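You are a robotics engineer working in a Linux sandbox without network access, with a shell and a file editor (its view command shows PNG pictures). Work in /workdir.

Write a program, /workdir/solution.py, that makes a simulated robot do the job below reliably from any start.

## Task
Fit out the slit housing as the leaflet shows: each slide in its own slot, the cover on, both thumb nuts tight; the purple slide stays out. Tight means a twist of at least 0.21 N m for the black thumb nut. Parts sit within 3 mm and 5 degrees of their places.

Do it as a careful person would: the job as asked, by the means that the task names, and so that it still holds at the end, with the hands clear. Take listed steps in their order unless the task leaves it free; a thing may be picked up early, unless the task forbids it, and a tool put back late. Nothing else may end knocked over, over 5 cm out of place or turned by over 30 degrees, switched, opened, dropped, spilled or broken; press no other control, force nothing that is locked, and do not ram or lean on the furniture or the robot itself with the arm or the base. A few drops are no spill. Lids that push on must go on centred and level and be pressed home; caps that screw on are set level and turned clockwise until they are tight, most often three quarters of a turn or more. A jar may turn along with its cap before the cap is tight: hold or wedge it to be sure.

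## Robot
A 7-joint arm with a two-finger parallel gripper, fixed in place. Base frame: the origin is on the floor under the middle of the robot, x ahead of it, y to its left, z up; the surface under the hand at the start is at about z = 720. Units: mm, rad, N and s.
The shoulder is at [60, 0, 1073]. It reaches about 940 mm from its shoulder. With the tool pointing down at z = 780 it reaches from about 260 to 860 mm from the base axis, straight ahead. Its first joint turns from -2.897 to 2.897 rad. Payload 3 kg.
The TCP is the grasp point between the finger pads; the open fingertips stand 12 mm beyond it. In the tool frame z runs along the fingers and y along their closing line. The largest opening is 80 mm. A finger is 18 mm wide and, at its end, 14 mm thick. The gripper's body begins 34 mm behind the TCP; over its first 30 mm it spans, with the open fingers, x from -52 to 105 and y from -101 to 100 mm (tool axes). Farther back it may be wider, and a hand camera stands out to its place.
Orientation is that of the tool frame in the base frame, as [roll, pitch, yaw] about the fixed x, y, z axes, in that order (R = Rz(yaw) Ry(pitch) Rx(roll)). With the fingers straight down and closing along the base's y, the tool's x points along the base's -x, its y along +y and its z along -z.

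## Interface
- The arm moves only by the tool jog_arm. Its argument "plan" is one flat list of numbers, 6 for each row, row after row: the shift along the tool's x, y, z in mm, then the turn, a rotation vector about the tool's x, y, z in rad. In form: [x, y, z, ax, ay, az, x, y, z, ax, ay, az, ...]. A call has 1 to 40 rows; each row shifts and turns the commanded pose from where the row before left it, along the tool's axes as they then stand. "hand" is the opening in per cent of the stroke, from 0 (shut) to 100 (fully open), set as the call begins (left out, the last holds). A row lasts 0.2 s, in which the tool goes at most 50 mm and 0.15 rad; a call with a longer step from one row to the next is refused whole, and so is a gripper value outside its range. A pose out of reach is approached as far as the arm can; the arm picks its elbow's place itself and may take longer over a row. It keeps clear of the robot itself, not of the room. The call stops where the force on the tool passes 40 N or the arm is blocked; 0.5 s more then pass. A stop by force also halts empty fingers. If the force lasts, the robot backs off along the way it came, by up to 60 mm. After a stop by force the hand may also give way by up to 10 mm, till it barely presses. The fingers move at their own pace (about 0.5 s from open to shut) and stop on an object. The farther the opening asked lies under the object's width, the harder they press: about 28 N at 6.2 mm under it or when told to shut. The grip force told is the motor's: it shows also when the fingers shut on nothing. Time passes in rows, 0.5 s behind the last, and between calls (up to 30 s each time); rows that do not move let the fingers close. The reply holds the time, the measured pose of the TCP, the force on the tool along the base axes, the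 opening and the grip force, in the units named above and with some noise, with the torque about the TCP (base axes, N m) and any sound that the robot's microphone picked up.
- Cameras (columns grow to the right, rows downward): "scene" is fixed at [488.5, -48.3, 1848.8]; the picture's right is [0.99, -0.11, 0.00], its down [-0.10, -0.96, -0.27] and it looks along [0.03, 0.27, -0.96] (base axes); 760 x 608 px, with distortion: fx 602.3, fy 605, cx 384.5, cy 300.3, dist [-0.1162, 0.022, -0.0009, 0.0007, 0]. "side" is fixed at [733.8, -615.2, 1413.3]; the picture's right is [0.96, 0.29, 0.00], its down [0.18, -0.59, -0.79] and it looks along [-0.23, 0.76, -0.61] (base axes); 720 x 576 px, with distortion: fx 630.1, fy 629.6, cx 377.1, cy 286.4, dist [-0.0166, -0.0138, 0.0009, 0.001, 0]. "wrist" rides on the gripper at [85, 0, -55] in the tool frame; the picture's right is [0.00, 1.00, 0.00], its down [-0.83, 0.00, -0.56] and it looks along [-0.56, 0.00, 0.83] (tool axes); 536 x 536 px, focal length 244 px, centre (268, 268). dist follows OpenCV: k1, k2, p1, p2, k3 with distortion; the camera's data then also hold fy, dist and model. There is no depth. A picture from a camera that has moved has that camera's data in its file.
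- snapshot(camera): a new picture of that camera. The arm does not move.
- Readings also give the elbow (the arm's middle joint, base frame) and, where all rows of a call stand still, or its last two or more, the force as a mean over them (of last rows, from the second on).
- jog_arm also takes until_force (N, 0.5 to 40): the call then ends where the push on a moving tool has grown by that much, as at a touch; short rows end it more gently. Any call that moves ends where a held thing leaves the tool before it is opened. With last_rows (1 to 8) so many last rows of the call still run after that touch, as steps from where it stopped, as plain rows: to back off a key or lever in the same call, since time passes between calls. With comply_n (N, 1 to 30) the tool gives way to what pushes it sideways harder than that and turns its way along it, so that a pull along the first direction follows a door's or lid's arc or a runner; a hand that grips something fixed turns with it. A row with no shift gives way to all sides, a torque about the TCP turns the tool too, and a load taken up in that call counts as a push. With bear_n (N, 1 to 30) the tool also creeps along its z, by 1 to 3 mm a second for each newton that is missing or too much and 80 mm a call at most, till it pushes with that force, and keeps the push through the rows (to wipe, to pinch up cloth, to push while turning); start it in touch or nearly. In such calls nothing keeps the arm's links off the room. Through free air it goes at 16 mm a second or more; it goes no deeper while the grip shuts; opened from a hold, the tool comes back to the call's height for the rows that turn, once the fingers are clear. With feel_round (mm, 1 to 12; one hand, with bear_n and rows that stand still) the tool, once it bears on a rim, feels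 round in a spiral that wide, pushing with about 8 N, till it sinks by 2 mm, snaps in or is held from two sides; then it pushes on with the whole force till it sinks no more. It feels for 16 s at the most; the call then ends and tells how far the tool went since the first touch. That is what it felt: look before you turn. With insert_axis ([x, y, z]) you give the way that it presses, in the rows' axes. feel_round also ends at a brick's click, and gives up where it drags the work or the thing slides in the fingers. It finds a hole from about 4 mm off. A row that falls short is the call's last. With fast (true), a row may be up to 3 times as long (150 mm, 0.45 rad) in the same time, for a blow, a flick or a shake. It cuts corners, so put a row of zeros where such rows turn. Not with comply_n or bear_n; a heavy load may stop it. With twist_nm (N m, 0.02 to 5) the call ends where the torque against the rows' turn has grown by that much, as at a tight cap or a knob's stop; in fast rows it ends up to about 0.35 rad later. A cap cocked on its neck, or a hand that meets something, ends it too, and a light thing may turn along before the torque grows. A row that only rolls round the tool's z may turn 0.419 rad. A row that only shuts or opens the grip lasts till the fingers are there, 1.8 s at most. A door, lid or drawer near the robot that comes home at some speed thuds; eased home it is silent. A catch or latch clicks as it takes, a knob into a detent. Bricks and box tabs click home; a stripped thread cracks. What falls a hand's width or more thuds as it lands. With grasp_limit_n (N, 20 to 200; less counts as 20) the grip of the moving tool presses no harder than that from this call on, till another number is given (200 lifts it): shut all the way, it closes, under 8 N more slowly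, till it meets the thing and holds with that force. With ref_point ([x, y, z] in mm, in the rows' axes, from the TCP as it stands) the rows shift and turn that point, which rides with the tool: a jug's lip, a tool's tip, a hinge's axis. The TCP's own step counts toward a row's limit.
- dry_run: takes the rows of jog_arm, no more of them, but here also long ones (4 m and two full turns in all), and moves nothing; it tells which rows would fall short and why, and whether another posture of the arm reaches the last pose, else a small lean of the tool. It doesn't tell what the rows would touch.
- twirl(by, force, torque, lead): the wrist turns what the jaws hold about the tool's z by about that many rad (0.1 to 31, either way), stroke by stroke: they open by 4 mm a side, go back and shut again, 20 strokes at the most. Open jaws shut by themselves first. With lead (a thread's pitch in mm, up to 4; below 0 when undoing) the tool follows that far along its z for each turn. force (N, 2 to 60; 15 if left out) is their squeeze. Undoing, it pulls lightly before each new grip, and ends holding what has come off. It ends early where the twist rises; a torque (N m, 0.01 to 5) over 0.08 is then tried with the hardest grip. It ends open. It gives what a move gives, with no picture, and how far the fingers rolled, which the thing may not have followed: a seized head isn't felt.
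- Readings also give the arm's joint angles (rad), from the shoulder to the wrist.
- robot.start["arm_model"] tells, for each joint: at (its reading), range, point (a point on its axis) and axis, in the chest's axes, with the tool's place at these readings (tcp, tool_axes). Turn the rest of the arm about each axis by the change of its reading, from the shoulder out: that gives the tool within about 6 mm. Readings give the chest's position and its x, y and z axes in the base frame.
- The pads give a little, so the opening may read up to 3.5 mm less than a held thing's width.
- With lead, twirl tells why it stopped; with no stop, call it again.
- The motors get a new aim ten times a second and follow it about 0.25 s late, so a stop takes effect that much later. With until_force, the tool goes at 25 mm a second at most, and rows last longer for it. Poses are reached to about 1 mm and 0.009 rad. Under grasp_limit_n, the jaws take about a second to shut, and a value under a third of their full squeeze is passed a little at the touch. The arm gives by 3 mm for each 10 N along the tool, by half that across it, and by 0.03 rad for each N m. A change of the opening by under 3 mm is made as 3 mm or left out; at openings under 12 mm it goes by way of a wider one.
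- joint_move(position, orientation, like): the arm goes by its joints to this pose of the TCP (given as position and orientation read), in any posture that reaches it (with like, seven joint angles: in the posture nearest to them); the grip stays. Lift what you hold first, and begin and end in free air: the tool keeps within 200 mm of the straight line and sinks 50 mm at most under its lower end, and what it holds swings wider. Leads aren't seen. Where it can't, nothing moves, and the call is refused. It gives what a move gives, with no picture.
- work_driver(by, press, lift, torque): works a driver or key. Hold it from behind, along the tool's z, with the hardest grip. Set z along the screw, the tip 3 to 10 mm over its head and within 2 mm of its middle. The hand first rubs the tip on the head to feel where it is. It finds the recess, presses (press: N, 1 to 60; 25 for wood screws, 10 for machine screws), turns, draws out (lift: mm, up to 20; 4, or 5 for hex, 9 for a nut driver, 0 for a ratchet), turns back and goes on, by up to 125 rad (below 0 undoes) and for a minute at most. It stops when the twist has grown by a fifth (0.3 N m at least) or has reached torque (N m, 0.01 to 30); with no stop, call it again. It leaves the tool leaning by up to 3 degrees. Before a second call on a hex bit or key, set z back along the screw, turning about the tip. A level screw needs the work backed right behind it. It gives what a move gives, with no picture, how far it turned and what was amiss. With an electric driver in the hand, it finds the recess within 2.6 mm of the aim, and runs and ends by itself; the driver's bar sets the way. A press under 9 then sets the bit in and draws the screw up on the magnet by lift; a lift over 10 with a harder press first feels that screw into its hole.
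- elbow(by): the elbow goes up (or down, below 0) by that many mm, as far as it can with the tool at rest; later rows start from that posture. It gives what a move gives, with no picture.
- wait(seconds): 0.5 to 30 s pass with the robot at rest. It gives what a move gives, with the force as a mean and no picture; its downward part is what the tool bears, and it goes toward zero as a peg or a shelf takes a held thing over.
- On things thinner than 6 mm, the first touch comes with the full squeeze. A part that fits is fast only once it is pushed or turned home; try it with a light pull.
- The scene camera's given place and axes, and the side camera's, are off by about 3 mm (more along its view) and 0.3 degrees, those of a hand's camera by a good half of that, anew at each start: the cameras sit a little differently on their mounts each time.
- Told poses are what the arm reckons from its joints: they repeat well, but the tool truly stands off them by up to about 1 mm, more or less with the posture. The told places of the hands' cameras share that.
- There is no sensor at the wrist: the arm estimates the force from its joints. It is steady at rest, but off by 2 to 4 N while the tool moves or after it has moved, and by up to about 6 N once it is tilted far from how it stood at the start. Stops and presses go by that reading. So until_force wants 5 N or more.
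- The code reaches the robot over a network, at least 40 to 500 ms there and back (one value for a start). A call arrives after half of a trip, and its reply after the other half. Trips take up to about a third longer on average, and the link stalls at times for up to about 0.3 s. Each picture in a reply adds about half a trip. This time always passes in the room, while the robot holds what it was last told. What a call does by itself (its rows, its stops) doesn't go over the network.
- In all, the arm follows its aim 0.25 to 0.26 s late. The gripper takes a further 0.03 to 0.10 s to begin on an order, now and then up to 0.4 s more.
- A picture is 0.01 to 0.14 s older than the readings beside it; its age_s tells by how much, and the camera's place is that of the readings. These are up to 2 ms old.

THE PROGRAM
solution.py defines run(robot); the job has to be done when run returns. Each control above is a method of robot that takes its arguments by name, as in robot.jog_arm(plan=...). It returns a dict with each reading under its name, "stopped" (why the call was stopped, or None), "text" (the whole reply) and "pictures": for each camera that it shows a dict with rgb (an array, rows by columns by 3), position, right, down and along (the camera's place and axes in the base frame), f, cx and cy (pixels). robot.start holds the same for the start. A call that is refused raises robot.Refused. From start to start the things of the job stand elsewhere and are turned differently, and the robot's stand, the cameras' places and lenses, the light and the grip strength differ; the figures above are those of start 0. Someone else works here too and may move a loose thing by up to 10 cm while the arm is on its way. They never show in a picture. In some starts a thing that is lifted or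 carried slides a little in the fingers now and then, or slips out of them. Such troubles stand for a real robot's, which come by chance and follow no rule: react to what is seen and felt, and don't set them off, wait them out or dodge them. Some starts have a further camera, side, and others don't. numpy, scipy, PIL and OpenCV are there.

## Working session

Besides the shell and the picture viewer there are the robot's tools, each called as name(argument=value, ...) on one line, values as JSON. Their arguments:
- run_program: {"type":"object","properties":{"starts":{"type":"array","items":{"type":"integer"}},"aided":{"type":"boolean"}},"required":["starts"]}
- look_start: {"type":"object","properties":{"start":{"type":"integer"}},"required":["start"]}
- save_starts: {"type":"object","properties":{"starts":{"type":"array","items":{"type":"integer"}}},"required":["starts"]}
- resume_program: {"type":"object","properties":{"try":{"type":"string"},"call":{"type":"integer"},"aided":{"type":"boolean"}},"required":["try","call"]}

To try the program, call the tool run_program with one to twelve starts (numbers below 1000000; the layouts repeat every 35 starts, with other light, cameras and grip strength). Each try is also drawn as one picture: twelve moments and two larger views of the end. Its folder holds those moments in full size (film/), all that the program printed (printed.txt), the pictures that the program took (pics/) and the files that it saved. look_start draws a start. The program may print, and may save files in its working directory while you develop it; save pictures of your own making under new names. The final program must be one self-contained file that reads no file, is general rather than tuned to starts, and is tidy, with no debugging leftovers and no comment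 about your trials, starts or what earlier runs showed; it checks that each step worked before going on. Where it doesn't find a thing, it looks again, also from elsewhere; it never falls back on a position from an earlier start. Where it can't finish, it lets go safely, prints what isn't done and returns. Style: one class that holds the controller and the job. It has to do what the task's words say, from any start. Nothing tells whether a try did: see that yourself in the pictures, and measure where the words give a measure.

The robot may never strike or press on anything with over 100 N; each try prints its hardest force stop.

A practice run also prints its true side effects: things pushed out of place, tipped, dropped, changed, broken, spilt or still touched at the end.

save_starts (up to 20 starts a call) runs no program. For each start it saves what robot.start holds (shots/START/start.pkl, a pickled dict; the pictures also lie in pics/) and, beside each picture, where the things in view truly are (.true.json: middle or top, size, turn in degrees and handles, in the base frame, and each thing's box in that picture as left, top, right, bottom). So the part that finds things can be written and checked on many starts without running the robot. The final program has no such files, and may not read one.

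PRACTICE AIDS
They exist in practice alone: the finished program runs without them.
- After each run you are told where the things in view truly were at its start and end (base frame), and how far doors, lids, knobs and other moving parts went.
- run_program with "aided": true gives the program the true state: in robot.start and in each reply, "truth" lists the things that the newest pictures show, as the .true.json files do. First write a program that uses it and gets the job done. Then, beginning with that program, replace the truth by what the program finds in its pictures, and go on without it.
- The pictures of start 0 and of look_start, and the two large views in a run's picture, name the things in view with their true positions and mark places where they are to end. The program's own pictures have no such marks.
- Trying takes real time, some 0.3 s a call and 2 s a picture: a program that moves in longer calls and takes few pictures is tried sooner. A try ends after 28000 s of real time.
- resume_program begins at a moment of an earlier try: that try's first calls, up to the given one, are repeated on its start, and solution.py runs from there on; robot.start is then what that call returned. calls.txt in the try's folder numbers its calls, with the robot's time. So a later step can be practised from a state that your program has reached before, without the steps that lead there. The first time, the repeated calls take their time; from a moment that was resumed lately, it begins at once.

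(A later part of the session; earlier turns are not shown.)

```bash
cd /workdir && cat src/00_head.py src/10_models.py
```

```text
"""Fit out the slit housing as its leaflet shows.

The hand's camera surveys the bench, and models of the things are fitted to the
edges in its pictures.  Grips and paths are planned against these models.  Units
are mm, rad and N; a pose is a 4 x 4 matrix in the robot's base frame.
"""
import itertools
from collections import Counter
from types import SimpleNamespace

import cv2
import numpy as np
from scipy.spatial import KDTree
from scipy.spatial.transform import Rotation

X, Y, Z = np.eye(3)
DEG = np.pi / 180


def shift(x=0.0, y=0.0, z=0.0):
    pose = np.eye(4)
    pose[:3, 3] = x, y, z
    return pose


def turn(vector):
    pose = np.eye(4)
    pose[:3, :3] = cv2.Rodrigues(np.asarray(vector, float))[0]
    return pose


def flat(x, y, z, yaw):
    return shift(x, y, z) @ turn(yaw * Z)


def spread(xs=(0,), ys=(0,), zs=(0,), yaws=(0,)):
    """Level poses for all combinations of these places and turns."""
    x, y, z, yaw = np.array(list(itertools.product(xs, ys, zs, yaws)), float).T
    poses = np.tile(np.eye(4), (len(x), 1, 1))
    poses[:, :3, :3], poses[:, :3, 3] = Rotation.from_rotvec(yaw[:, None] * Z).as_matrix(), np.c_[x, y, z]
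    return poses


def steps(reach, step):
    return np.arange(-round(reach / step), round(reach / step) + 1) * step


def invert(pose):
    return np.linalg.inv(pose)


def raised(pose, height):
    return shift(0, 0, height) @ pose


def place(pose, points):
    return np.asarray(points, float) @ pose[:3, :3].T + pose[:3, 3]


def yaw_of(pose):
    return np.arctan2(pose[1, 0], pose[0, 0])


def lean_of(tool):
    """The angle between the fingers and straight down."""
    return np.arccos(np.clip(-tool[2, 2], -1, 1))


def end_on(in_hand):
    """Whether the hand's camera looks along a held part's z, so that its end hides the rest."""
    return abs(in_hand[:3, 2] @ CAMERA) > 0.96 * norm(CAMERA)


def rotvec(matrix):
    return Rotation.from_matrix(np.array(matrix[..., :3, :3])).as_rotvec()


def norm(vectors):
    return np.linalg.norm(vectors, axis=-1)


def apart(a, b):
    """Distance and angle between two poses."""
    return norm(a[:3, 3] - b[:3, 3]), norm(rotvec(invert(a) @ b))


def blend(a, b, share):
    pose = a @ turn(share * rotvec(invert(a) @ b))
    pose[:3, 3] = a[:3, 3] + share * (b[:3, 3] - a[:3, 3])
    return pose


def box(x0, x1, y0, y1, z0, z1, pose=np.eye(4)):
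    """A box is the pose of its middle, with its half sizes in the last row."""
    solid = pose @ shift((x0 + x1) / 2, (y0 + y1) / 2, (z0 + z1) / 2)
    solid[3, :3] = abs(x1 - x0) / 2, abs(y1 - y0) / 2, abs(z1 - z0) / 2
    return solid


def carry(pose, boxes):
    """The boxes as they stand when their frame has this pose (or these poses)."""
    boxes = np.array(boxes, float).reshape(-1, 4, 4)
    bare = boxes.copy()
    bare[:, 3, :3] = 0
    moved = np.asarray(pose)[..., None, :, :] @ bare
    moved[..., 3, :3] = boxes[:, 3, :3]
    return moved


def point_gaps(points, boxes):
    """Distance from each point to each box."""
    local = np.einsum("...kj,kji->...ki", points[..., None, :] - boxes[:, :3, 3], boxes[:, :3, :3])
    return norm(np.maximum(abs(local) - boxes[:, 3, :3], 0))


def box_gaps(movers, fixed, offsets=((0, 0, 0),), far=25.0):
    """Least gap, up to `far`, between the fixed boxes and each set of movers (n, m, 4, 4) at each offset."""
    offsets = np.array(offsets, float)
    gaps = np.full((len(movers), len(offsets)), far)
    reach = norm(movers[..., 3, :3])[..., None] + norm(offsets - offsets.mean(0)).max() + far
    n, m, k = np.nonzero(point_gaps(movers[..., :3, 3] + offsets.mean(0), fixed) < reach)
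    a, b = movers[n, m], fixed[k]
    own, other = a[:, :3, :3].transpose(0, 2, 1), b[:, :3, :3].transpose(0, 2, 1)
    axes = np.concatenate([own, other, np.cross(own[:, :, None], other[:, None]).reshape(-1, 9, 3)], 1)
    length = norm(axes)[..., None]
    axes = axes / np.maximum(length, 1e-3)
    radius = abs(axes @ a[:, :3, :3]) @ a[:, 3, :3, None] + abs(axes @ b[:, :3, :3]) @ b[:, 3, :3, None]
    gap = abs(axes @ (b[:, :3, 3:] - a[:, :3, 3:] - offsets.T)) - np.where(length > 1e-3, radius, np.inf)
    np.minimum.at(gaps, n, gap.max(1))
    return gaps


def hidden(eye, points, boxes):
    """Whether a box lies between the eye and each point."""
    if not len(boxes) or not len(points):
        return np.zeros(len(points), bool)
    start = np.einsum("kj,kji->ki", eye - boxes[:, :3, 3], boxes[:, :3, :3])
    ray = np.einsum("nj,kji->nki", points - eye, boxes[:, :3, :3])
    ray[abs(ray) < 1e-9] = 1e-9
    half = boxes[:, 3, :3] - 0.15
    one, two = (-half - start) / ray, (half - start) / ray
    enter, leave = np.minimum(one, two).max(-1), np.maximum(one, two).min(-1)
    return ((enter < leave) & (enter < 1) & (enter > 0)).any(1)


def edge(a, b, one, two=None, dark=(0, 0, 0), step=3.0, radius=0.0):
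    """Points on an edge: place, direction, the normals of its faces, its dark side if known, and its rounding."""
    a, b = np.array(a, float), np.array(b, float)
    count = max(2, round(norm(b - a) / step))
    along = (b - a) / norm(b - a)
    ends = max(0.08, radius / norm(b - a))
    return [[a + (b - a) * (ends + (1 - 2 * ends) * (i + 0.5) / count), along, one, one if two is None else two, dark,
             [radius] * 3] for i in range(count)]


def box_edges(solid, step=3.0, keep=lambda point: True, radius=0.0):
    axes, half, points = solid[:3, :3].T, solid[3, :3], []
    for i, s, t in itertools.product(range(3), (-1, 1), (-1, 1)):
        j, k = (i + 1) % 3, (i + 2) % 3
        middle = solid[:3, 3] + s * half[j] * axes[j] + t * half[k] * axes[k]
        if keep(middle):
            points += edge(middle - half[i] * axes[i], middle + half[i] * axes[i], s * axes[j], t * axes[k],
                           step=step, radius=radius)
    return points


def opening_edges(x, half_x, half_y, z, chamfer=(0.0, 0.0), step=5.0):
    """The dark outline of a rectangular hole in a level face; the chamfer is (width, depth)."""
    points = []
    for out, half, along, length in ((X, half_x, Y, half_y), (-X, half_x, Y, half_y),
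                                     (Y, half_y, X, half_x), (-Y, half_y, X, half_x)):
        low = x * X + half * out + (z - chamfer[1]) * Z
        slope = chamfer[0] * Z - chamfer[1] * out if chamfer[0] else Z
        points += edge(low - length * along, low + length * along, slope, dark=-out, step=step)
        if chamfer[0]:
            rim = low + chamfer[0] * out + chamfer[1] * Z
            points += edge(rim - length * along, rim + length * along, -slope, dark=-out, step=step)
    return points


def ring(count):
    return [np.cos(a) * X + np.sin(a) * Y for a in np.arange(count) * 2 * np.pi / count]


def hole_edges(x, radius, z):
    return [[x * X + radius * out + z * Z, np.cross(Z, out), Z, Z, -out, 0 * Z] for out in ring(12)]


def on_both_faces(points, middle):
    """The edges of a top face and their like on the underside, for a plate whose middle has this pose."""
    return [[place(middle, point * flip), *np.array(rest[:-1]) * flip @ middle[:3, :3].T, rest[-1]]
            for flip in np.array([(1, 1, 1), (1, 1, -1)]) for point, *rest in points]


def drum_edges(radius, z0, z1, ends):
    """The edges that can outline a dark upright cylinder."""
    points = []
    for out in ring(24):
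        side = np.cross(Z, out)
        points += edge(radius * out + z0 * Z, radius * out + z1 * Z, out + 0.13 * side, out - 0.13 * side, -out)
        points += [[radius * out + z * Z, side, up * Z, out, -out - up * Z, 0 * Z]
                   for z, up in ((z0, -1), (z1, 1))[:ends]]
    return points


def drum(radius, z0, z1, x=0.0):
    return [box(-radius, radius, -0.42 * radius, 0.42 * radius, z0, z1, flat(x, 0, 0, a * DEG)) for a in range(0, 180, 45)]


def corners(boxes):
    signs = np.array(list(itertools.product((-1, 1), repeat=3)))
    return np.concatenate([place(solid, signs * solid[3, :3]) for solid in boxes])


def grain_of(rgb):
    """The edges of a picture, with their directions as doubled angles."""
    level = 0.35 + 0.65 * rgb.mean(2, keepdims=True)
    slopes = [cv2.Sobel(rgb, -1, *order, scale=0.125) / level for order in ((1, 0), (0, 1))]
    dx, dy = [2 * slope - slope.mean(2, keepdims=True) for slope in slopes]
    power = (dx * dx + dy * dy).mean(2, keepdims=True)
    grain = np.dstack([(dx * dx - dy * dy).mean(2), 2 * (dx * dy).mean(2)]) / (power + 0.04 ** 2)
    return cv2.GaussianBlur(grain, (0, 0), 0.7)


def likeness(rgb, colour):
    """From 0 to 1, how much these colours, with the bench as 1, 1, 1, are like the named one."""
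    *shares, spread_, dim, bright = COLOURS[colour]
    level = rgb.max(-1)
    off = norm(rgb / (rgb.sum(-1, keepdims=True) + 1e-6) - np.float32(shares)) / spread_
    return np.exp(-off ** 4) * np.clip((level - dim) / 0.2 + 1, 0, 1) * np.clip((bright - level) / 0.12 + 1, 0, 1)


def altered(record, **changes):
    return SimpleNamespace(**{**vars(record), **changes})


def model(shape, edges=(), screens=(), **more):
    """Boxes to keep clear of, edges to look for, and the boxes that can hide these edges."""
    return SimpleNamespace(shape=shape, edges=np.array(edges, float), screens=list(screens), **{"outline": False, **more})



# The hand, in the tool frame, without its fingers.
HAND = [box(-23, 23, -103, 103, -62, -34), box(-32, 32, -103, 103, -112, -62),
        box(-52, -25, -16, 16, -88, -45), box(-45, 45, -104, 104, -165, -112),
        box(-14, 14, -14, 14, -14, 14, shift(92.5, 0, -68.5) @ turn(-34 * DEG * Y)),
        box(-30, 30, -7, 7, -6, 6, shift(56, 0, -86) @ turn(-24 * DEG * Y))]
ROBOT = box(-90, 140, -85, 85, 0, 1150)  # its foot and shoulder
STAND = np.array([box(-205, 165, -130, 215, 700, 742), box(-190, -140, 145, 195, 740, 1300)])  # its plate and post
TIP = 12.0  # the fingertips stand this far beyond the TCP
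PAD = np.array([(x, 0, z) for x in range(-8, 9, 2) for z in range(-9, 12, 2)], float)
DOWN = turn(np.pi * Y)  # fingers down, closing along y, camera on the -x side
CAMERA = np.array([85.0, 0.0, -55.0])
CAMERA_TILT = 34.2 * DEG

# The things.  Slides and cassettes have z from the foot to the tab; the others stand on z = 0.
BENCH_Z = 720.0
TOP = 50.0  # of the housing
SLOTS = (-48.0, -24.0, 0.0, 24.0, 48.0)
POCKETS = (-81.5, 81.5)
STUDS = (-127.5, 127.5)
STUD_TOP = TOP + 20.0
LENGTH, SHOULDER = 59.0, 34.0  # of a slide or cassette, and where its tab begins
TAB = box(-6, 6, -8, 8, SHOULDER + 1, LENGTH)
PLATE = box(-1.5, 1.5, -20, 20, 0, SHOULDER)
CASE = box(-11, 11, -20, 20, 0, SHOULDER)
BODY = box(-145, 145, -30, 30, 0, TOP)
WOOD = box(-100, 100, -35, 35, 0, 32)
LID = box(-145, 145, -27, 27, 0, 6)
UNDER_LID = box(-145, 145, -40, 40, -20, -2)  # fingers that reach down here would meet the housing
REST_TOP = 14.0
BOARD = shift(0, 0, 5.8) @ turn(60 * DEG * X)  # the leaflet's face, from the middle of its lower edge
PRINT = [(-210, 0, 210, 0), (-210, 0, -210, 200), (210, 0, 210, 200), (-202, 8.5, 202, 8.5), (-202, 96.5, 202, 96.5),
         (50, 9, 50, 96), (-103, 9, -103, 96), (56, 25.5, 193, 25.5), (56, 66.5, 193, 66.5), (56, 26, 56, 66)]
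PLAN_VIEW = np.array([124.0, 46.0, 0.0])  # the middle of the leaflet's picture from above
LYING = turn(np.pi / 2 * Y)
ALONG = 2.4 * np.array([(0, 0), (1, 0), (-1, 0), (2, 0), (-2, 0), (3, 0), (-3, 0), (0, 0.8), (0, -0.8), (4, 0), (-4, 0)])
AROUND = 1.6 * np.array([(0, 0), (1, 0), (-1, 0), (0, 1), (0, -1), (2, 0), (-2, 0), (1, 1), (-1, -1), (1, -1), (-1, 1)])
KNOB = box(-7, 7, -13.3, 13.3, 12, 26)

# A part also has: the middle of its coloured piece, and how far from it the colour is sampled; the ways it rests on the bench; its handles, as a box, the
# axis to close along and a cost; the turns about z that leave it alike; the heights over its seat at which it
# first can touch, at which it is surely caught and from which it may slide home; how far the tool may lean there;
# and the places to try where it meets a rim, across and along the jaws' closing line.
MODELS = {
    "slide": model(
        [PLATE, TAB], box_edges(PLATE, 4, lambda p: p[0] != 0) + box_edges(TAB, 3, radius=1.15), [PLATE, TAB],
        coloured=(0, 0, 46.5), dabs=(3, 4, 8), rests=[shift(0, 0, 1.5) @ turn(82.6 * DEG * Y)], spins=[0],
        entry=34, caught=28, fall=21, lean=56, nudges=ALONG,
        handles=[(TAB, 1, 0), (TAB, 0, 0.3), (PLATE, 1, 0.5), (TAB, 2, 0.7), (box(-1.5, 1.5, -8, 8, 0, LENGTH), 2, 0.7)]),
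    "cassette": model(
        [CASE, TAB], box_edges(CASE, 4) + box_edges(TAB, 3, radius=1.15)
        + on_both_faces(opening_edges(0, 8.5, 13.3, 11, step=4), shift(0, 0, 16) @ LYING), [CASE, TAB],
        coloured=(0, 0, 17), dabs=(8, 16, 13),
        rests=[np.eye(4), shift(0, 0, 11) @ LYING, shift(0, 0, 20) @ LYING @ turn(np.pi / 2 * Z)],
        spins=[0], entry=34, caught=22, fall=14, lean=56, nudges=ALONG,
        handles=[(TAB, 0, 0), (TAB, 1, 0), (CASE, 1, 0.8), (box(-6, 6, -8, 8, 0, LENGTH), 2, 1.0)]),
    "nut": model(
        drum(13.5, 11, 26) + drum(9, 0, 11), drum_edges(13.2, 11, 26, 2) + drum_edges(8.5, 0, 11, 1),
        drum(11.9, 11.5, 25.5), outline=True,
        coloured=(0, 0, 15), dabs=(3, 4, 8),
        rests=[np.eye(4), shift(0, 0, 13.5) @ LYING, shift(0, 0, 26) @ turn(np.pi * Y)],
        spins=range(0, 180, 15), entry=14, caught=11, fall=0, lean=50, nudges=AROUND, handles=[(KNOB, 1, 0)]),
    "cover": model(
        [LID], box_edges(LID, 8, lambda p: p[2] != 3)
        + on_both_faces(opening_edges(0, 91, 10, 3, step=8) + [p for x in STUDS for p in hole_edges(x, 4.7, 3)],
                        shift(0, 0, 3)),
        coloured=(0, 0, 3), rests=[np.eye(4)], spins=[0], entry=25, caught=12, fall=5, lean=50, nudges=AROUND,
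        handles=[(box(x - 9, x + 9, -27, 27, 0, 6), 1, abs(x) / 50) for x in (0, -30, 30, -60, 60)]
        + [(box(x - 9, x + 9, y - 8, y + 8, 0, 6), 2, 1.5 + abs(x) / 50) for x in (0, -45, 45) for y in (-19, 19)]),
    "rest": model([box(-105, 105, -8, 8, 0, 4)] + [box(x - 6, x + 6, -41, 41, 0, REST_TOP) for x in (-105, 105)]),
    "block": model([WOOD], box_edges(WOOD, 8, lambda p: p[2] == 32)
                   + [p for x in np.arange(-80, 81, 32) for p in opening_edges(x, 2.1, 20.65, 32, (1.25, 1.25), 8)]),
    "housing": model([BODY, box(-165, 165, -50, 50, 0, 6), box(-158, 158, -18, 18, 10, 46), box(145, 172, -13, 13, 14, 42)]
                     + [box(x - 4, x + 4, -4, 4, TOP, STUD_TOP) for x in STUDS]
                     + [box(x - 5, x + 5, y - 5, y + 5, 6, 11) for x in (-155, 155) for y in (-40, 40)],
                     box_edges(BODY, 6, lambda p: p[2] == TOP)
                     + [p for x in SLOTS for p in opening_edges(x, 2.1, 20.65, TOP, (1.25, 1.25), 8)]
                     + [p for x in POCKETS for p in opening_edges(x, 11.6, 20.65, TOP, (1.25, 1.25))]),
    "leaflet": model([box(-211, 211, -1, 301, -6, 1, BOARD), box(-211, 211, 0, 195, 0, 4), box(-150, 150, 120, 195, 0, 200)],
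                     [p for u0, v0, u1, v1 in PRINT
                      for p in edge(*place(BOARD, [(u0, v0, 0), (u1, v1, 0)]), BOARD[:3, 2], step=14)]),
    "bench": model([box(-800, 800, -200, 900, -60, 0)]),
    "unknown": model([box(-700, 700, -170, 900, -40, 80), box(-260, 290, 0, 320, -100, 0, shift(0, 45, -6) @ BOARD)]),
}

# Shares of red, green and blue, their tolerance, and the least and most brightness against the bench.
COLOURS = {
    "red": (0.62, 0.19, 0.19, 0.12, 0.45, 3), "green": (0.20, 0.50, 0.30, 0.10, 0.45, 3),
    "blue": (0.16, 0.27, 0.57, 0.12, 0.45, 3), "purple": (0.32, 0.23, 0.45, 0.08, 0.45, 3),
    "yellow": (0.49, 0.40, 0.11, 0.10, 1.15, 3), "white": (0.325, 0.33, 0.345, 0.05, 1.35, 3),
    "brass": (0.48, 0.38, 0.14, 0.12, 0.3, 3), "black": (0.32, 0.32, 0.36, 0.15, 0, 0.3),
}
SLIDES = ("red", "green", "blue", "yellow", "white")
PARTS = {"red": ("slide", "red"), "green": ("slide", "green"), "blue": ("slide", "blue"), "purple": ("slide", "purple"),
         "first nut": ("nut", "black"), "second nut": ("nut", "black"), "yellow": ("slide", "yellow"),
         "first cassette": ("cassette", "brass"), "second cassette": ("cassette", "brass"), "white": ("slide", "white")}
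BENCH_AREA = (-540, 570, -165, 290)  # in the housing's frame: x from, x to, y from, y to

# How far a fit may shift and turn a thing.
ON_TOP = (10, 10, 0.01, 1e-4, 1e-4, 0.2)
FREE = (8, 8, 8, 0.2, 0.2, 0.2)
AS_TAKEN = (0.45, 0.25, 0.45, 0.006, 0.004, 0.006)
ASKEW = (0.5, 0.5, 0.5, 0.02, 0.02, 0.02)
SLID = (1.5, 0.25, 1.5, 0.006, 0.004, 0.006)
SLIPPED = (0.8, 0.25, 0.8, 0.006, 0.05, 0.006)

SLANTS = [slant for slant in itertools.product(range(-36, 37, 12), range(-24, 25, 8)) if any(slant)]
CLUTTER = box(-900, 900, -900, 900, 0, 45)  # the hand stays over this on its ways, whatever is known to lie there
LIFT = 72.0  # this far over a grip, the fingers are clear of all that stands on the bench
GRIP_FORCE = 32.0
NUT_GRIP, NUT_OPENING = shift(0, 0, 25) @ DOWN, 42.0  # the tool over a nut's seat, to turn it
NUT_FORCE = 28.0  # with this grip the pads slip on a nut at about 0.4 N m
TWIST = 0.27  # asked of a nut, which is tight from 0.21 N m on
PITCH = 1.25  # of the studs' thread

# The camera's places for a survey, looking straight down: x, y, height and half turns, in the housing's frame.
SURVEY = [(-390, 120, 270, 0), (-330, -20, 290, 0), (-190, 30, 300, 0), (-50, 10, 290, 0), (100, 10, 290, 0),
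          (330, 10, 300, 1), (190, 10, 300, 1), (50, 10, 290, 1), (-100, 10, 290, 1)]
SECOND_SURVEY = [(-230, -70, 260, 1), (-400, 10, 260, 1), (-450, 170, 260, 0), (-340, 190, 280, 0), (-260, 70, 280, 0),
                 (-110, -60, 250, 0), (20, 40, 280, 0), (150, -60, 250, 0), (290, -50, 260, 1), (410, 70, 260, 1)]
```

```bash
cd /workdir && cat src/30_vision.py
```

```text
    # ------------------------------------------------------------ pictures

    def view_of(self, picture, on_hand):
        told = shift(*picture["position"])
        told[:3, :3] = Rotation.from_matrix(
            np.array([picture["right"], picture["down"], picture["along"]]).T).as_matrix()
        image = cv2.GaussianBlur(np.asarray(picture["rgb"], np.float32), (0, 0), 0.6)
        view = SimpleNamespace(
            told=told, on_hand=on_hand, image=image, tool=self.pose, dist=picture.get("dist"),
            focal=np.array([picture["f"], picture.get("fy", picture["f"])]),
            centre=np.array([picture["cx"], picture["cy"]]) - 0.5,
            hand=carry(self.pose, HAND[:1] + self.fingers(max(0.0, self.width))))
        self.balance(view)
        return view

    def balance(self, view):
        """Scale the colours so that the bench reads 1, 1, 1."""
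        if self.bench is None:
            grey = np.median(view.image.reshape(-1, 3), axis=0)
        else:
            spots = place(self.bench, [(x, y, 0) for x in range(-500, 520, 12) for y in range(-130, 250, 12)])
            screens = np.concatenate([view.hand, self.obstacles(["bench", "unknown"])])
            spots = spots[self.inside(view, self.project(view, spots))]
            spots = spots[~hidden(self.eye(view)[:3, 3], spots, screens)]
            enough = len(spots) > 60 or self.grey is None
            grey = np.median(self.sample(view.image, self.project(view, spots)), axis=0) if enough else self.grey
            self.grey = grey if self.grey is None else self.grey
        view.rgb = view.image / np.maximum(grey, 20).astype(np.float32)
        view.grain = grain_of(view.rgb)

    def snap(self):
        return self.view_of(self.robot.snapshot(camera="wrist")["pictures"]["wrist"], True)

    def eye(self, view):
        return view.told @ self.mount if view.on_hand else view.told

    def project(self, view, points):
        local = place(invert(self.eye(view)), points)
        depth = local[..., 2:]
        plane = np.where(depth > 1, local[..., :2] / np.maximum(depth, 1), 9.0)
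        if view.dist is not None:
            k1, k2, p1, p2, k3 = view.dist
            x, y = np.moveaxis(np.clip(plane, -1.3, 1.3), -1, 0)
            rr = x * x + y * y
            gain = 1 + rr * (k1 + rr * (k2 + rr * k3))
            plane = np.stack([x * gain + 2 * p1 * x * y + p2 * (rr + 2 * x * x),
                              y * gain + p1 * (rr + 2 * y * y) + 2 * p2 * x * y], -1)
        return plane * view.focal + view.centre

    @staticmethod
    def inside(view, pixels, border=3):
        return ((pixels > border) & (pixels < np.array(view.image.shape[1::-1]) - 1 - border)).all(-1)

    @staticmethod
    def sample(image, pixels):
        count = pixels[..., 0].size
        grid = np.resize(pixels.astype(np.float32), (count // 1024 + 1, 1024, 2)) if count else np.zeros((1, 1, 2), "f")
        values = cv2.remap(image, grid, None, cv2.INTER_LINEAR, borderMode=cv2.BORDER_REPLICATE)
        return values.reshape(-1, *image.shape[2:])[:count].reshape(*pixels.shape[:-1], *image.shape[2:])

    # ------------------------------------------------------------ fitting models to edges

    @staticmethod
    def shown(kind, facing):
        """Which edges show, by how their two faces are turned toward the eye."""
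        return (facing.max(0) > 0.02) & ((facing.min(0) <= 0.02) | (not MODELS[kind].outline))

    def seen_edges(self, view, kind, pose, screens):
        """The model's edge points that this view can show."""
        edges, eye = MODELS[kind].edges, self.eye(view)[:3, 3]
        points = place(pose, edges[:, 0])
        toward = (eye - points) @ pose[:3, :3]
        facing = np.einsum("nj,nkj->kn", toward / norm(toward)[:, None], edges[:, 2:4])
        good = self.shown(kind, facing) & self.inside(view, self.project(view, points))
        screens = np.concatenate([screens, view.hand, carry(pose, MODELS[kind].screens)])
        good[good] = ~hidden(eye, points[good], screens)
        one, two = np.where(facing.min(0) < 0, abs(facing), 1)[..., None]
        outward = two * edges[:, 2] + one * edges[:, 3]  # where a rounded edge shows
        edges = edges.copy()
        edges[:, 0] += edges[:, 5] * (outward / norm(outward)[:, None] - edges[:, 2] - edges[:, 3])
        return edges[good]

    def rate(self, kind, poses, views):
        """How well the model's edges run along edges in the views, for each of many poses."""
        edges, total, count = MODELS[kind].edges, np.zeros(len(poses)), np.full(len(poses), 5.0)
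        edges = edges[::max(1, len(edges) // 70), :4].transpose(1, 2, 0).astype(np.float32)
        for view in views:
            local = (invert(self.eye(view)) @ poses).astype(np.float32)
            points, along, *faces = local[:, :3, :3] @ edges[:, None]
            points = points + local[:, :3, 3:]
            plane = points[:, :2] / np.maximum(points[:, 2:], 1)
            pixels = plane.transpose(0, 2, 1) * np.float32(view.focal) + np.float32(view.centre)
            good = self.shown(kind, -(np.array(faces) * points).sum(2)) & self.inside(view, pixels)
            dx, dy = (along[:, :2] - plane * along[:, 2:]).transpose(1, 0, 2)
            grain = self.sample(view.grain, pixels)
            total += (good * (grain[..., 0] * (dy * dy - dx * dx) - 2 * grain[..., 1] * dx * dy)
                      / (dx * dx + dy * dy + 1e-9)).sum(1)
            count += good.sum(1)
        return total / count

    def showing(self, views, point, leave_out=(), most=4):
        """The views in which a point is in plain sight, the nearest first."""
        points, screens = np.array([point]), self.obstacles(["bench", "unknown", *leave_out])
        views = [view for view in views if self.inside(view, self.project(view, points), 12)[0]
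                 and not hidden(self.eye(view)[:3, 3], points, np.concatenate([screens, view.hand]))[0]]
        return sorted(views, key=lambda view: norm(self.eye(view)[:3, 3] - point) / view.focal[0])[:most]

    def match(self, view, edges, pose, reach):
        """Search across each edge point: its place, normal in the picture, miss in pixels and contrast."""
        points = place(pose, edges[:, 0])
        pixels = self.project(view, points)
        along = self.project(view, points + edges[:, 1] @ pose[:3, :3].T) - pixels
        normals = along[:, ::-1] * (1, -1) / np.maximum(norm(along), 1e-6)[:, None]
        side = ((self.project(view, points + edges[:, 4] @ pose[:3, :3].T) - pixels) * normals).sum(1)
        offsets = np.arange(-reach - 1.5, reach + 2, 0.5)
        profile = self.sample(view.rgb, pixels[:, None] + offsets[:, None] * normals[:, None])
        change = (profile[:, 2:] - profile[:, :-2]) / (0.35 + 0.65 * profile[:, 1:-1].mean(2, keepdims=True))
        light = change.mean(2)
        strength = np.hypot(light, 1.5 * norm(change - light[..., None]))
        sided = norm(edges[:, 4]) > 0
        strength[sided] = np.maximum(0, -light * np.sign(side)[:, None])[sided]
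        before, peak, after = strength[:, :-2], strength[:, 1:-1], strength[:, 2:]
        offsets = offsets[2:-2]
        merit = (peak >= before) * (peak >= after) * peak / (peak + 0.15) * np.exp(-(offsets / (reach + 0.5)) ** 2)
        best = np.arange(len(points)), merit.argmax(1)
        bend = np.minimum(before[best] + after[best] - 2 * peak[best], -1e-6)
        miss = offsets[best[1]] + np.clip(0.25 * (before[best] - after[best]) / bend, -0.5, 0.5)
        contrast = np.where(merit[best] > 0, peak[best] ** 2 / (peak[best] ** 2 + 0.04 ** 2), 0)
        return points, normals, miss, contrast

    def fit(self, kind, pose, views, slack, leave_out=(), reaches=(4, 3, 2, 2, 1.5), calibrate=False, frame=None, doubt=6):
        """Move a model onto the edges in the views; `slack` is how far it may shift and turn in the frame.

        Gives the pose and the share of the model's edge points that were met, with `doubt` more counted as missed.
        """
        screens = self.obstacles(["bench", "unknown", *leave_out])
        seen = [(view, self.seen_edges(view, kind, pose, screens)) for view in views]
        seen = [(view, edges) for view, edges in seen if len(edges) >= 8]
        if not seen:
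            return pose, 0.0
        stiffness = 1 / np.r_[slack, [2.0] * 3 + [0.003] * 3 if calibrate else [1e-6] * 6] ** 2
        moved = np.r_[np.zeros(6), calibrate * self.mount[:3, 3], calibrate * rotvec(self.mount)]
        if frame is None:
            frame = shift(*place(pose, MODELS[kind].edges[:, 0].mean(0)))
        for reach in reaches:
            matrix, vector, met = np.diag(stiffness), -stiffness * moved, []
            for view, edges in seen:
                points, normals, miss, contrast = self.match(view, edges, pose, reach)
                eye = self.eye(view)
                local = place(invert(eye), points)
                slope = np.c_[normals, -(normals * local[:, :2]).sum(1) / local[:, 2]] * view.focal[0] / local[:, 2:]
                push = slope @ eye[:3, :3].T @ frame[:3, :3]
                rows = np.c_[push, np.cross(place(invert(frame), points), push), -slope, -np.cross(local, slope)]
                weight = contrast / (1 + (miss / (0.3 * reach)) ** 2)
                matrix += rows.T * weight @ rows
                vector += rows.T * weight @ miss
                met.append(contrast * np.exp(-(miss / max(1.0, view.focal[0] / local[:, 2].mean() * 0.7)) ** 2))
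            step = np.linalg.solve(matrix, vector)
            moved += step
            pose = frame @ shift(*step[:3]) @ turn(step[3:6]) @ invert(frame) @ pose
            if calibrate:
                self.mount = self.mount @ shift(*step[6:9]) @ turn(step[9:])
        met = np.concatenate(met)
        return pose, met.sum() / (len(met) + doubt)

    def hunt(self, kind, poses, views, slack, leave_out=(), tries=4, **options):
        """The best of the fits that begin at the most promising of many poses."""
        rating = np.concatenate([self.rate(kind, poses[i:i + 1500], views[:3]) for i in range(0, len(poses), 1500)])
        marks = np.einsum("nij,mj->nmi", poses[:, :3, :3], corners(MODELS[kind].shape[:1])) + poses[:, None, :3, 3]
        fits = []
        for _ in range(tries):
            best = rating.argmax()
            fits.append(self.fit(kind, poses[best], views, slack, leave_out, **options))
            rating[norm(marks - marks[best]).max(1) < 8] = -1
        return max(fits, key=lambda fit: fit[1])

    # ------------------------------------------------------------ finding things

    def put(self, name, kind, pose):
        self.things[name] = SimpleNamespace(kind=kind, pose=pose, shape=MODELS[kind].shape, sure=True, seen_close=False)

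    def grid(self, area, pitch, heights):
        """Points over the bench, by height, row and column."""
        z, y, x = np.meshgrid(heights, np.arange(*area[2:], pitch), np.arange(*area[:2], pitch), indexing="ij")
        return place(self.bench, np.stack([x, y, z], -1))

    def spot_housing(self, view):
        """The housing's rough place as the one long green thing in a view, and how well it stands out."""
        xs, ys = np.arange(-400, 1100, 3.0), np.arange(-950, 950, 3.0)
        pixels = self.project(view, np.stack([*np.meshgrid(xs, ys), np.full((len(ys), len(xs)), BENCH_Z + TOP)], -1))
        inside, light = self.inside(view, pixels), np.log(self.sample(view.image, pixels) + 8)
        green = light[..., 1] - (light[..., 0] + light[..., 2]) / 2
        green = (np.clip((green - np.median(green[inside])) / 0.1, 0, 1) * inside).astype(np.float32)
        x, y = np.meshgrid(steps(180, 3), steps(180, 3))
        found = []
        for yaw in np.arange(0, 180, 2) * DEG:
            u, v = abs(x * np.cos(yaw) + y * np.sin(yaw)), abs(y * np.cos(yaw) - x * np.sin(yaw))
            inner, outer = (u < 145) & (v < 30), (u < 175) & (v < 65) & ~((u < 150) & (v < 35))
            _, score, _, (column, row) = cv2.minMaxLoc(cv2.filter2D(green, -1, inner / inner.sum() - outer / outer.sum()))
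            found.append((flat(xs[column], ys[row], BENCH_Z, yaw), score))
        pose, score = max(found, key=lambda item: item[1])
        return pose @ turn(np.pi * Z * (pose[:3, 1] @ pose[:3, 3] < 0)), score

    def find_housing(self, views):
        """Fit the housing, and with it the camera's place on the hand, from views in opposite directions."""
        near = self.showing(views, place(self.bench, TOP * Z), most=9)
        near = [view for view in near if abs(view.told[:3, 0] @ self.bench[:3, 1]) > 0.9 and view.told[2, 3] > BENCH_Z + 250]
        pair = [next(view for view in near if side * view.told[:3, 0] @ self.bench[:3, 1] > 0) for side in (1, -1)]
        poses = self.bench @ spread(steps(39, 3), steps(21, 3), yaws=steps(5, 1) * DEG)
        one, two = [self.hunt("housing", poses, [view], ON_TOP, tries=8)[0] for view in pair]
        pose = blend(one, two, 0.5)
        self.mount = self.mount @ shift(*((pose - one)[:3, 3] @ pair[0].told[:3, :3]))
        for _ in range(2):
            pose, score = self.fit("housing", pose, views, (10, 10, 1, 1e-4, 1e-4, 0.05), reaches=(3, 2, 2, 1.5, 1.5),
                                   calibrate=True)
        return pose, score

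    def find_leaflet(self, views):
        near = self.showing(views, place(self.bench, (30, 110, 40)), ["leaflet"], 5)
        poses = self.bench @ spread([30], 110 + steps(72, 2), yaws=steps(20, 0.8) * DEG)
        pose = self.hunt("leaflet", poses, near, (1, 10, 0.01, 1e-4, 1e-4, 0.1), ["leaflet"])[0]
        poses = pose @ spread(steps(140, 2), steps(9, 1.5), yaws=steps(1, 0.5) * DEG)
        return self.hunt("leaflet", poses, near, ON_TOP, ["leaflet"], 6)

    def find_level(self, name, foot, views):
        """Sweep the whole bench for a long thing that lies level, with its foot at this height."""
        heights = MODELS[name].edges[:, 0, 2]
        edges = MODELS[name].edges[heights > heights.max() - 2]
        points = self.grid(BENCH_AREA, 3, [foot + heights.max()])[0]
        others = [other for other in self.things if other not in ("housing", "leaflet") or foot >= TOP]
        field, count = 0, 0.5
        for view in views:
            pixels, eye = self.project(view, points), self.eye(view)[:3, 3]
            good = self.inside(view, pixels)
            good[good] = ~hidden(eye, 2 * points[good] - eye, np.concatenate([view.hand, self.obstacles(others)]))
            good = cv2.erode(good.astype(np.float32), np.ones((3, 3)))[..., None]
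            field = field + good * grain_of(self.sample(cv2.GaussianBlur(view.rgb, (0, 0), 0.9), pixels))
            count = count + good
        field, found = field / count, []
        for yaw in np.arange(0, 180, 1.5) * DEG:
            (u, v), (dx, dy) = np.moveaxis(edges[:, :2] @ turn(yaw * Z)[:2, :3].T, 0, -1)
            kernel = np.zeros((101, 101, 2), np.float32)
            np.add.at(kernel, (np.rint(v / 3).astype(int) + 50, np.rint(u / 3).astype(int) + 50),
                      np.c_[dy * dy - dx * dx, -2 * dx * dy])
            _, score, _, (column, row) = cv2.minMaxLoc(sum(
                cv2.filter2D(field[..., i], -1, kernel[..., i], borderType=cv2.BORDER_CONSTANT) for i in (0, 1)))
            found.append((score, flat(*points[row, column, :2], self.bench[2, 3] + foot, yaw_of(self.bench) + yaw)))
        fits = []
        for _, pose in sorted(found, key=lambda item: -item[0])[:4]:
            near = self.showing(views, place(pose, 40 * Z), [name], 4) or views
            fits.append(self.hunt(name, pose @ spread(steps(36, 2), steps(4, 2), yaws=steps(1.4, 0.7) * DEG),
                                  near, ON_TOP, [name], 3))
        return max(fits, key=lambda fit: fit[1])

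    def possible(self, name, poses):
        """Whether a thing could have these poses without passing through the fixed things."""
        fixed = [carry(thing.pose, thing.shape[:2]) for other, thing in self.things.items()
                 if other in ("bench", "housing", "block", "leaflet")]
        return box_gaps(carry(poses, MODELS[name].shape), np.concatenate(fixed))[:, 0] > -4

    def find_tilted(self, name, pose, views):
        """Fit a long thing at any tilt near this pose, by ever finer random tries on ever sharper pictures."""
        views = self.showing(views, place(pose, 30 * Z), [name], 4) or views
        random, poses = np.random.default_rng(0), pose[None]
        for blur, scale in ((3, 1), (3, 0.7), (3, 0.5), (3, 0.3), (2, 0.2), (2, 0.12), (1, 0.08), (1, 0.05)):
            soft = [altered(view, grain=cv2.GaussianBlur(view.grain, (0, 0), blur)) for view in views]
            jumps, moves = scale * random.normal(0, (25, 14, 18, 0.6, 0.12, 0.05), (2000, 6)), spread(range(2000))
            moves[:, :3, :3], moves[:, :3, 3] = Rotation.from_euler("xyz", jumps[:, 3:]).as_matrix(), jumps[:, :3]
            poses = np.concatenate([poses, random.choice(poses, len(moves)) @ moves])
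            poses = poses[np.argsort(-self.rate(name, poses, soft) * self.possible(name, poses))[:30]]
        pose = self.fit(name, poses[0], views, FREE, [name])[0]
        return self.hunt(name, pose @ spread(steps(60, 1.5)), views, FREE, [name], 6)

    def colour_spots(self, name, views, area):
        """Free places at which the views agree on a part's colour, the clearest first."""
        points = self.grid(area, 4, (7, 13, 20, 28, 37, 47, 58, 70, 82)).reshape(-1, 3)
        likes = []
        for view in views:
            pixels = self.project(view, points)
            likes.append(self.sample(likeness(view.rgb, PARTS[name][1]), pixels) * self.inside(view, pixels))
        likes = np.array(likes)
        keep = likes.sum(0) > 0.45 * min(3, len(views))
        solids = self.obstacles([name, "bench", "unknown"])
        keep[keep] = point_gaps(points[keep], solids).min(1, initial=9) > 2.5
        points, likes = points[keep], likes[:, keep]
        seen = np.zeros(likes.shape, bool)
        for i, view in enumerate(views):
            eye = self.eye(view)[:3, 3]
            seen[i] = self.inside(view, self.project(view, points)) & ~hidden(eye, points, np.concatenate([view.hand, solids]))
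            if name == "white":  # shiny things behind the place can look as white
                likes[i] *= 1 - 0.45 * hidden(eye, 2 * points - eye, solids)
        merit = (likes * seen).sum(0) / (seen.sum(0) + 0.6)
        points, merit = points[merit > 0.3], merit[merit > 0.3]
        tree = KDTree(points)
        mass = np.array([(merit[group] ** 3).sum() for group in tree.query_ball_point(points, 12)])
        spots = []
        while len(spots) < (24 if name == "white" else 4) and mass.max(initial=0) > 0.8:
            best = mass.argmax()
            group = tree.query_ball_point(points[best], 16)
            spots.append(np.average(points[group], 0, merit[group] ** 3))
            mass[tree.query_ball_point(points[best], 26)] = 0
        return spots

    def colour_share(self, name, pose, views):
        """How much of the part's coloured piece has its colour in the views."""
        if name not in PARTS:
            return 1.0
        kind, colour = PARTS[name]
        dabs = np.array(list(itertools.product((-1, 1), (-1, 1), (-1, 0, 1)))) * MODELS[kind].dabs
        points = place(pose, MODELS[kind].coloured + dabs)
        return np.mean([likeness(self.sample(view.rgb, self.project(view, points)), colour) for view in views])

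    def part_at(self, name, spot, views, any_pose):
        """The pose of a part whose colour shows at this spot, and how sure it is."""
        kind = PARTS[name][0]
        part, views = MODELS[kind], self.showing(views, spot + 4 * Z, [name], 5)
        if not views:
            return None, 0.0
        fits = []
        for rest in part.rests:
            middle = place(rest, part.coloured)
            yaws = [0] if part.outline and abs(rest[2, 2]) > 0.9 else np.arange(0, 360, 10) * DEG
            if abs(self.bench[2, 3] + middle[2] - spot[2]) < 18:
                offsets = steps(max(part.dabs), 2.5)
                poses = spread(spot[0] + offsets, spot[1] + offsets, [self.bench[2, 3]], yaws)
                fits.append(self.hunt(kind, poses @ shift(*-middle[:2]) @ rest, views, ON_TOP, [name]))
        pose, score = max(fits, key=lambda fit: fit[1], default=(None, 0.0))
        if score > 0.4:
            loose, better = self.fit(kind, pose, views, FREE, [name])
            if better > score + (0.03 if kind == "slide" else 0.15) and norm(np.diff([place(p, corners(part.shape)) for p in (pose, loose)], axis=0)).max() > 2:
                pose, score = loose, better
        if score < 0.55 and any_pose:
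            angles = itertools.product(range(0, 360, 15), range(0, 121, 15), [0] if part.outline else range(-90, 90, 22))
            turns = np.array([turn(a * DEG * Z) @ turn(b * DEG * Y) @ turn(c * DEG * Z) for a, b, c in angles
                              if b > 30 or c == -2 or c == 0 or a % 45 == 0]) @ shift(*-np.array(part.coloured))
            poses = (spread(*(spot[:, None] + np.outer((3, 3, 5), (-1, 0, 1))))[:, None] @ turns).reshape(-1, 4, 4)
            lowest = (poses[:, 2, :3] @ corners(part.shape).T).min(1) + poses[:, 2, 3] - self.bench[2, 3]
            if (lowest > -5).any():
                loose, better = self.hunt(kind, poses[lowest > -5], views, FREE, [name], 10)
                loose, better = self.fit(kind, loose, views, FREE, [name])
                if better > score + (0.05 if kind == "slide" else 0.12):
                    pose, score = loose, better
        if part.outline and pose is not None and pose[2, 2] > 0.94 and abs(pose[2, 3] - self.bench[2, 3]) < 5:
            pose = self.fit(kind, flat(*place(pose, 15 * Z)[:2], self.bench[2, 3], 0), views, ON_TOP, [name])[0]
        return pose, 0.0 if pose is None else score * min(1, 0.3 + self.colour_share(name, pose, views))

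    def find_part(self, name, views, area=BENCH_AREA):
        fits = [(None, 0.0)]
        for rank, spot in enumerate(self.colour_spots(name, views, area)):
            fits.append(self.part_at(name, spot, views, rank < 3 or spot[2] > self.bench[2, 3] + 30))
            if max(score for _, score in fits) > 0.55 and (name != "white" or rank > 1):
                break
        return max(fits, key=lambda fit: fit[1])
```

```bash
cd /workdir && cat src/50_look.py src/70_job.py
```

```text
    # ------------------------------------------------------------ looking round

    def look_from(self, stations, tilt=CAMERA_TILT):
        """Pictures from these places of the camera over the bench, or from as near to them as the arm gets."""
        views = []
        for x, y, height, half_turns in stations:
            pose = self.bench @ flat(x, y, height, half_turns * np.pi) @ turn(tilt * Y) @ DOWN @ shift(*-CAMERA)
            inward = (self.pivots[0] - pose[:3, 3]) * (1, 1, 0)
            for back in range(0, 250, 35):
                goal = shift(*back * inward / norm(inward)) @ pose
                if self.gaps([goal], HAND + self.fingers(80))[0] < 12:
                    continue
                joints = self.posture([goal])[0]
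                if joints is not None and self.route(goal, joints):
                    self.travel(goal, joints)
                    if self.width < 75:
                        self.set_opening(80)
                    views.append(self.snap())
                    break
        return views

    def sight_housing(self):
        """Tell from the scene camera roughly where the housing is; the arm is swung aside if it hides it."""
        for swing in (0, 0.6, -1.2):
            if swing:
                self.hop(raised(turn(swing * Z) @ self.pose, 40), self.joints + swing * np.eye(7)[0])
            pose, score = self.spot_housing(self.view_of(self.robot.snapshot(camera="scene")["pictures"]["scene"], False))
            if score > 0.45:
                return pose
        raise RuntimeError("the housing was not found")

    def survey(self):
        """Find the housing and the things round it."""
        self.things, self.bench, self.views = {}, None, []
        self.bench = self.sight_housing()
        for stations in (SURVEY, SECOND_SURVEY):
            self.things = {}
            self.put("unknown", "unknown", self.bench)
            self.views += self.look_from(stations)
            pose, score = self.find_housing(self.views)
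            if score < 0.3:
                continue
            self.bench = pose
            self.put("bench", "bench", pose)
            self.put("housing", "housing", pose @ turn(np.pi * Z * (self.tube_end(self.views) > 0)))
            (leaflet, printed), (block, wooden) = self.find_leaflet(self.views), self.find_level("block", 0, self.views)
            if min(printed, wooden) > 0.22:
                break
        else:
            raise RuntimeError("the housing, its leaflet and the slide block were not all found")
        self.put("leaflet", "leaflet", leaflet)
        self.put("block", "block", block)
        del self.things["unknown"]
        for view in self.views:
            self.balance(view)
        self.update(self.views)
        if any(name not in self.things for name in ("cover", *PARTS)):
            self.views += self.look_from(SECOND_SURVEY)
            self.update(self.views)

    def tube_end(self, views):
        """Whether the brass tube is at the housing's -x or +x end."""
        def brass(side):
            points = place(self.bench, [(side * x, y, 44) for x in (149, 152, 155) for y in (-6, 0, 6)])
            near = self.showing(views, points[4] + 8 * Z, ["housing"])
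            return sum(likeness(self.sample(view.rgb, self.project(view, points)), "brass").sum() for view in near)
        return max((-1, 1), key=brass)

    def read_leaflet(self):
        """Take the parts' places from the leaflet's picture from above, and their order from its steps."""
        for x, y, z in ((120, -117, 135), (140, -135, 150), (100, -150, 175)):
            self.travel(self.things["leaflet"].pose @ flat(x, y, z, np.pi / 2) @ turn(-0.2 * Y) @ DOWN)
            order = self.printed_order(self.snap())
            if order:
                break
        else:
            raise RuntimeError("the leaflet could not be read")
        self.places = {"first cassette": (POCKETS[0], 0, 16), "second cassette": (POCKETS[1], 0, 16),
                       **{name: (x, 0, 16) for name, x in zip(order, SLOTS)}, "cover": (0, 0, TOP),
                       "first nut": (STUDS[0], 0, TOP + 6), "second nut": (STUDS[1], 0, TOP + 6)}

    def printed_order(self, view):
        """The slides' colours from the tube's end on, as printed between the two nuts; None if they are not plain."""
        board = self.fit("leaflet", self.things["leaflet"].pose, [view], ON_TOP, ["leaflet"])[0] @ BOARD

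        def ink(spots, radius):
            dots = spots[..., None, :] + radius * np.array([0 * X, *ring(8)])
            return self.sample(view.image, self.project(view, place(board, dots))).mean(-2)

        window = spread(steps(6, 0.5), steps(6, 0.5))[:, :3, 3]
        left, right = [spots[ink(spots, 3.5).sum(1).argmin()] for spots in (PLAN_VIEW + window + x * X for x in (-52, 52))]
        middle, scale = (left + right) / 2, (right - left) / (STUDS[1] - STUDS[0])
        grey = ink(middle + np.outer((-102, 102), scale), 2).mean(0)
        ends = ink(middle + np.outer((-152, 152), scale), 1) / grey
        tabs = ink(middle + np.outer(SLOTS, scale), 1) / grey
        shares = tabs / tabs.sum(1, keepdims=True)
        order = [min(SLIDES, key=lambda name: norm(share - COLOURS[name][:3])) for share in shares]
        warmth = ends[:, 0] - ends[:, 2]
        if set(order) != set(SLIDES) or np.ptp(warmth) < 0.12:
            return None
        return order if warmth[0] > warmth[1] else order[::-1]

    def find_cover(self, views):
        """The cover lies on its rest, unless it was moved or dropped."""
        def merit(fit):
            return fit[1] * self.possible("cover", fit[0][None])[0]

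        fits = []
        for foot in (REST_TOP, 0, 30, TOP, STUD_TOP):
            fits.append(self.find_level("cover", foot, views))
            if merit(fits[-1]) > 0.5:
                return fits[-1]
        tilted = [self.find_tilted("cover", pose, views) for pose, _ in fits]
        best = max(fits + [(pose, score - 0.12) for pose, score in tilted], key=merit)
        return best[0], merit(best) * (merit(best) > 0.42)

    def middle(self, name):
        thing = self.things[name]
        return place(thing.pose, MODELS[thing.kind].coloured)

    def still_there(self, name, views):
        """Whether the views, so far as they show its place, agree with a part's known pose."""
        thing = self.things[name]
        near = self.showing(views, self.middle(name) + 4 * Z, [name], 5)
        if len(near) < 2:
            return True
        pose, score = self.fit(thing.kind, thing.pose, near, ON_TOP, [name])
        return score > 0.4 and apart(pose, thing.pose)[0] < 3 and self.colour_share(name, pose, near) > 0.3

    def follow(self, name, views):
        """Keep track of a thing that only stands on the bench, and so may have been nudged."""
        thing = self.things[name]
        near = [view for view in views if len(self.seen_edges(view, name, thing.pose, self.obstacles([name]))) > 35][:4]
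        if len(near) > 1 and (score := self.fit(name, thing.pose, near, AS_TAKEN, [name])[1]) < 0.45:
            poses = thing.pose @ spread(steps(24, 3), steps(30, 2), yaws=steps(6, 1) * DEG)
            pose, better = self.hunt(name, poses, near, ON_TOP, [name])
            if better > max(0.4, score + 0.1):
                thing.pose = pose

    def update(self, views, area=BENCH_AREA):
        """Check the loose parts against new views, and find those that are not where they were."""
        for name in ("leaflet", "block"):
            self.follow(name, views)
        loose = [name for name in ("cover", *PARTS) if name not in self.done]
        for name in loose:
            if name in self.things and not (self.things[name].sure and self.still_there(name, views)):
                self.last_seen[name] = self.middle(name)
                del self.things[name]
        for name in [name for name in loose if name not in self.things]:
            pose, score = self.find_cover(views) if name == "cover" else self.find_part(name, views, area)
            if score > 0.33:
                self.put(name, PARTS[name][0] if name in PARTS else name, pose)
                self.things[name].seen_close = area != BENCH_AREA
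                self.things[name].sure = score > 0.46 or area != BENCH_AREA
                if name == "cover" and abs(pose[2, 3] - self.bench[2, 3] - REST_TOP) < 2:
                    self.put("rest", "rest", raised(pose, -REST_TOP))

    def known(self, name):
        return name in self.things and self.things[name].sure

    def look_round(self, spot):
        """Look at a place from three sides, and bring the parts there up to date."""
        x, y, _ = place(invert(self.bench), spot)
        views = self.look_from([(x + 45, y, 235, 1), (x, y - 70, 235, 0.5), (x - 45, y, 235, 0)])
        self.update(views, (x - 140, x + 140, y - 140, y + 140))

    def seek(self, name):
        """Make sure of where a part is: look where it was last, then over the whole bench; each third time, begin there."""
        if self.known(name):
            return
        views = []
        self.searches[name] += 1
        for stations in ((), SURVEY, SECOND_SURVEY)[self.searches[name] % 3 == 0:]:
            if stations:
                views += self.look_from(stations)
                self.update(views)
            if name in self.things and not self.known(name):
                self.look_round(self.middle(name))
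            elif not stations and name not in self.things and name in self.last_seen:
                self.look_round(self.last_seen[name])
            if self.known(name):
                return
        raise RuntimeError(f"the {name} was not found")

    # ------------------------------------------------------------ the job

    def take(self, name, straight=True, depth=2):
        """Pick a part up for its seat, else for a layover, else pick up what is in its way.

        Gives the layover's poses, if one is planned.
        """
        for _ in range(3):
            self.seek(name)
            pose, targets = self.things[name].pose, None
            grips = self.grips(name, pose)
            best, cost = self.plan(name, grips, enough=2)
            if cost > 3 and name != "cover" or best is None:
                slanted = self.plan(name, self.grips(name, pose, SLANTS), most=cost - 0.5)[0]
                if slanted:
                    best, grips = slanted, [slanted]
            if best is None:
                return self.take(self.blocker(name, depth), False, depth - 1)
            grip = self.plan(name, grips, self.seats(name))[0] if straight and not best.slant else None
            if grip is None:
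                grip, targets = (self.layover(name, lambda poses: self.plan(name, grips, poses, False, enough=2))
                                 or (best, None))
            if self.pick(name, grip):
                return targets
        self.things[name].sure = False
        raise RuntimeError(f"the pictures do not agree on where the {name} is")

    def blocker(self, name, depth):
        """A loose part that has to go before this one can be taken."""
        near = sorted((other for other in self.places if other in self.things and other not in (name, *self.done)),
                      key=lambda other: norm(self.middle(other) - self.middle(name)))[:3]
        for group in [[other] for other in near] + [near] if depth else []:
            if self.plan(name, self.grips(name, self.things[name].pose), leave_out=group, enough=1)[0]:
                return group[0]
        self.things[name].sure = False
        raise RuntimeError(f"there is no room to take the {name}")

    def shut_in(self):
        """The parts that can be taken now, but no longer once those before them are in the housing."""
        def free(name):
            return self.plan(name, self.grips(name, self.things[name].pose), enough=1)[0] is not None

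        poses = {name: self.things[name].pose for name in self.places if name in self.things}
        later = []
        for name in poses:
            later += [] if free(name) else [name]
            self.things[name].pose = self.seats(name)[0]
        for name, pose in poses.items():
            self.things[name].pose = pose
        return [name for name in later if free(name)]

    def set_aside(self, name):
        targets = None if self.held else self.take(name, False)
        moved = self.held
        self.lay_down(targets)
        return moved == name

    def install(self, name):
        """Bring a part a step nearer to its seat; True once it is home."""
        targets = None
        if not self.held:
            self.seek(name)
            off = place(invert(self.seats(name)[0]), self.middle(name)) - MODELS[self.things[name].kind].coloured
            if norm(off[:2]) < 5 and -5 < off[2] < 25 and self.sits(name):
                return True
            targets = self.take(name)
        ready = self.held == name and not self.slant
        placing = ready and self.best_placing(name, self.in_hand, self.release, self.seats(name), True, lenient=True)
        if not placing:
            self.lay_down(targets)
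            return False
        self.insert(name, placing)
        self.let_go()
        self.set_opening(self.release)
        self.rise()
        return self.sits(name)

    def persist(self, step, *arguments, tries=16):
        """Repeat a step through its setbacks until it tells that it is done."""
        for _ in range(tries):
            try:
                if self.things:
                    self.rise()
                if step(*arguments):
                    return True
            except Exception as setback:  # whatever went wrong, the hand must not be left in the work
                print(f"Setback: {setback}.")
                self.aim = self.pose
        return False

    def prepare(self):
        self.survey()
        self.read_leaflet()
        return True

    def withdraw(self):
        """Leave what is held, and take the hand away from the work."""
        if self.held:
            self.lay_down()
        return bool(self.look_from([(0, -120, 330, 0.5)], 0))

    def work(self):
        if not self.persist(self.prepare, tries=3):
            print("Nothing is done: the bench could not be made out.")
            return
        for name in self.shut_in():
            self.persist(self.set_aside, name, tries=3)
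        for name in self.places:
            if not self.persist(self.install, name):
                break
            self.done.append(name)
        self.persist(self.withdraw, tries=3)
        left = [name for name in self.places if name not in self.done]
        print("Not done: " + ", ".join(left) + "." if left else "The slit housing is fitted out.")


def run(robot):
    SlitHousingJob(robot).work()
```

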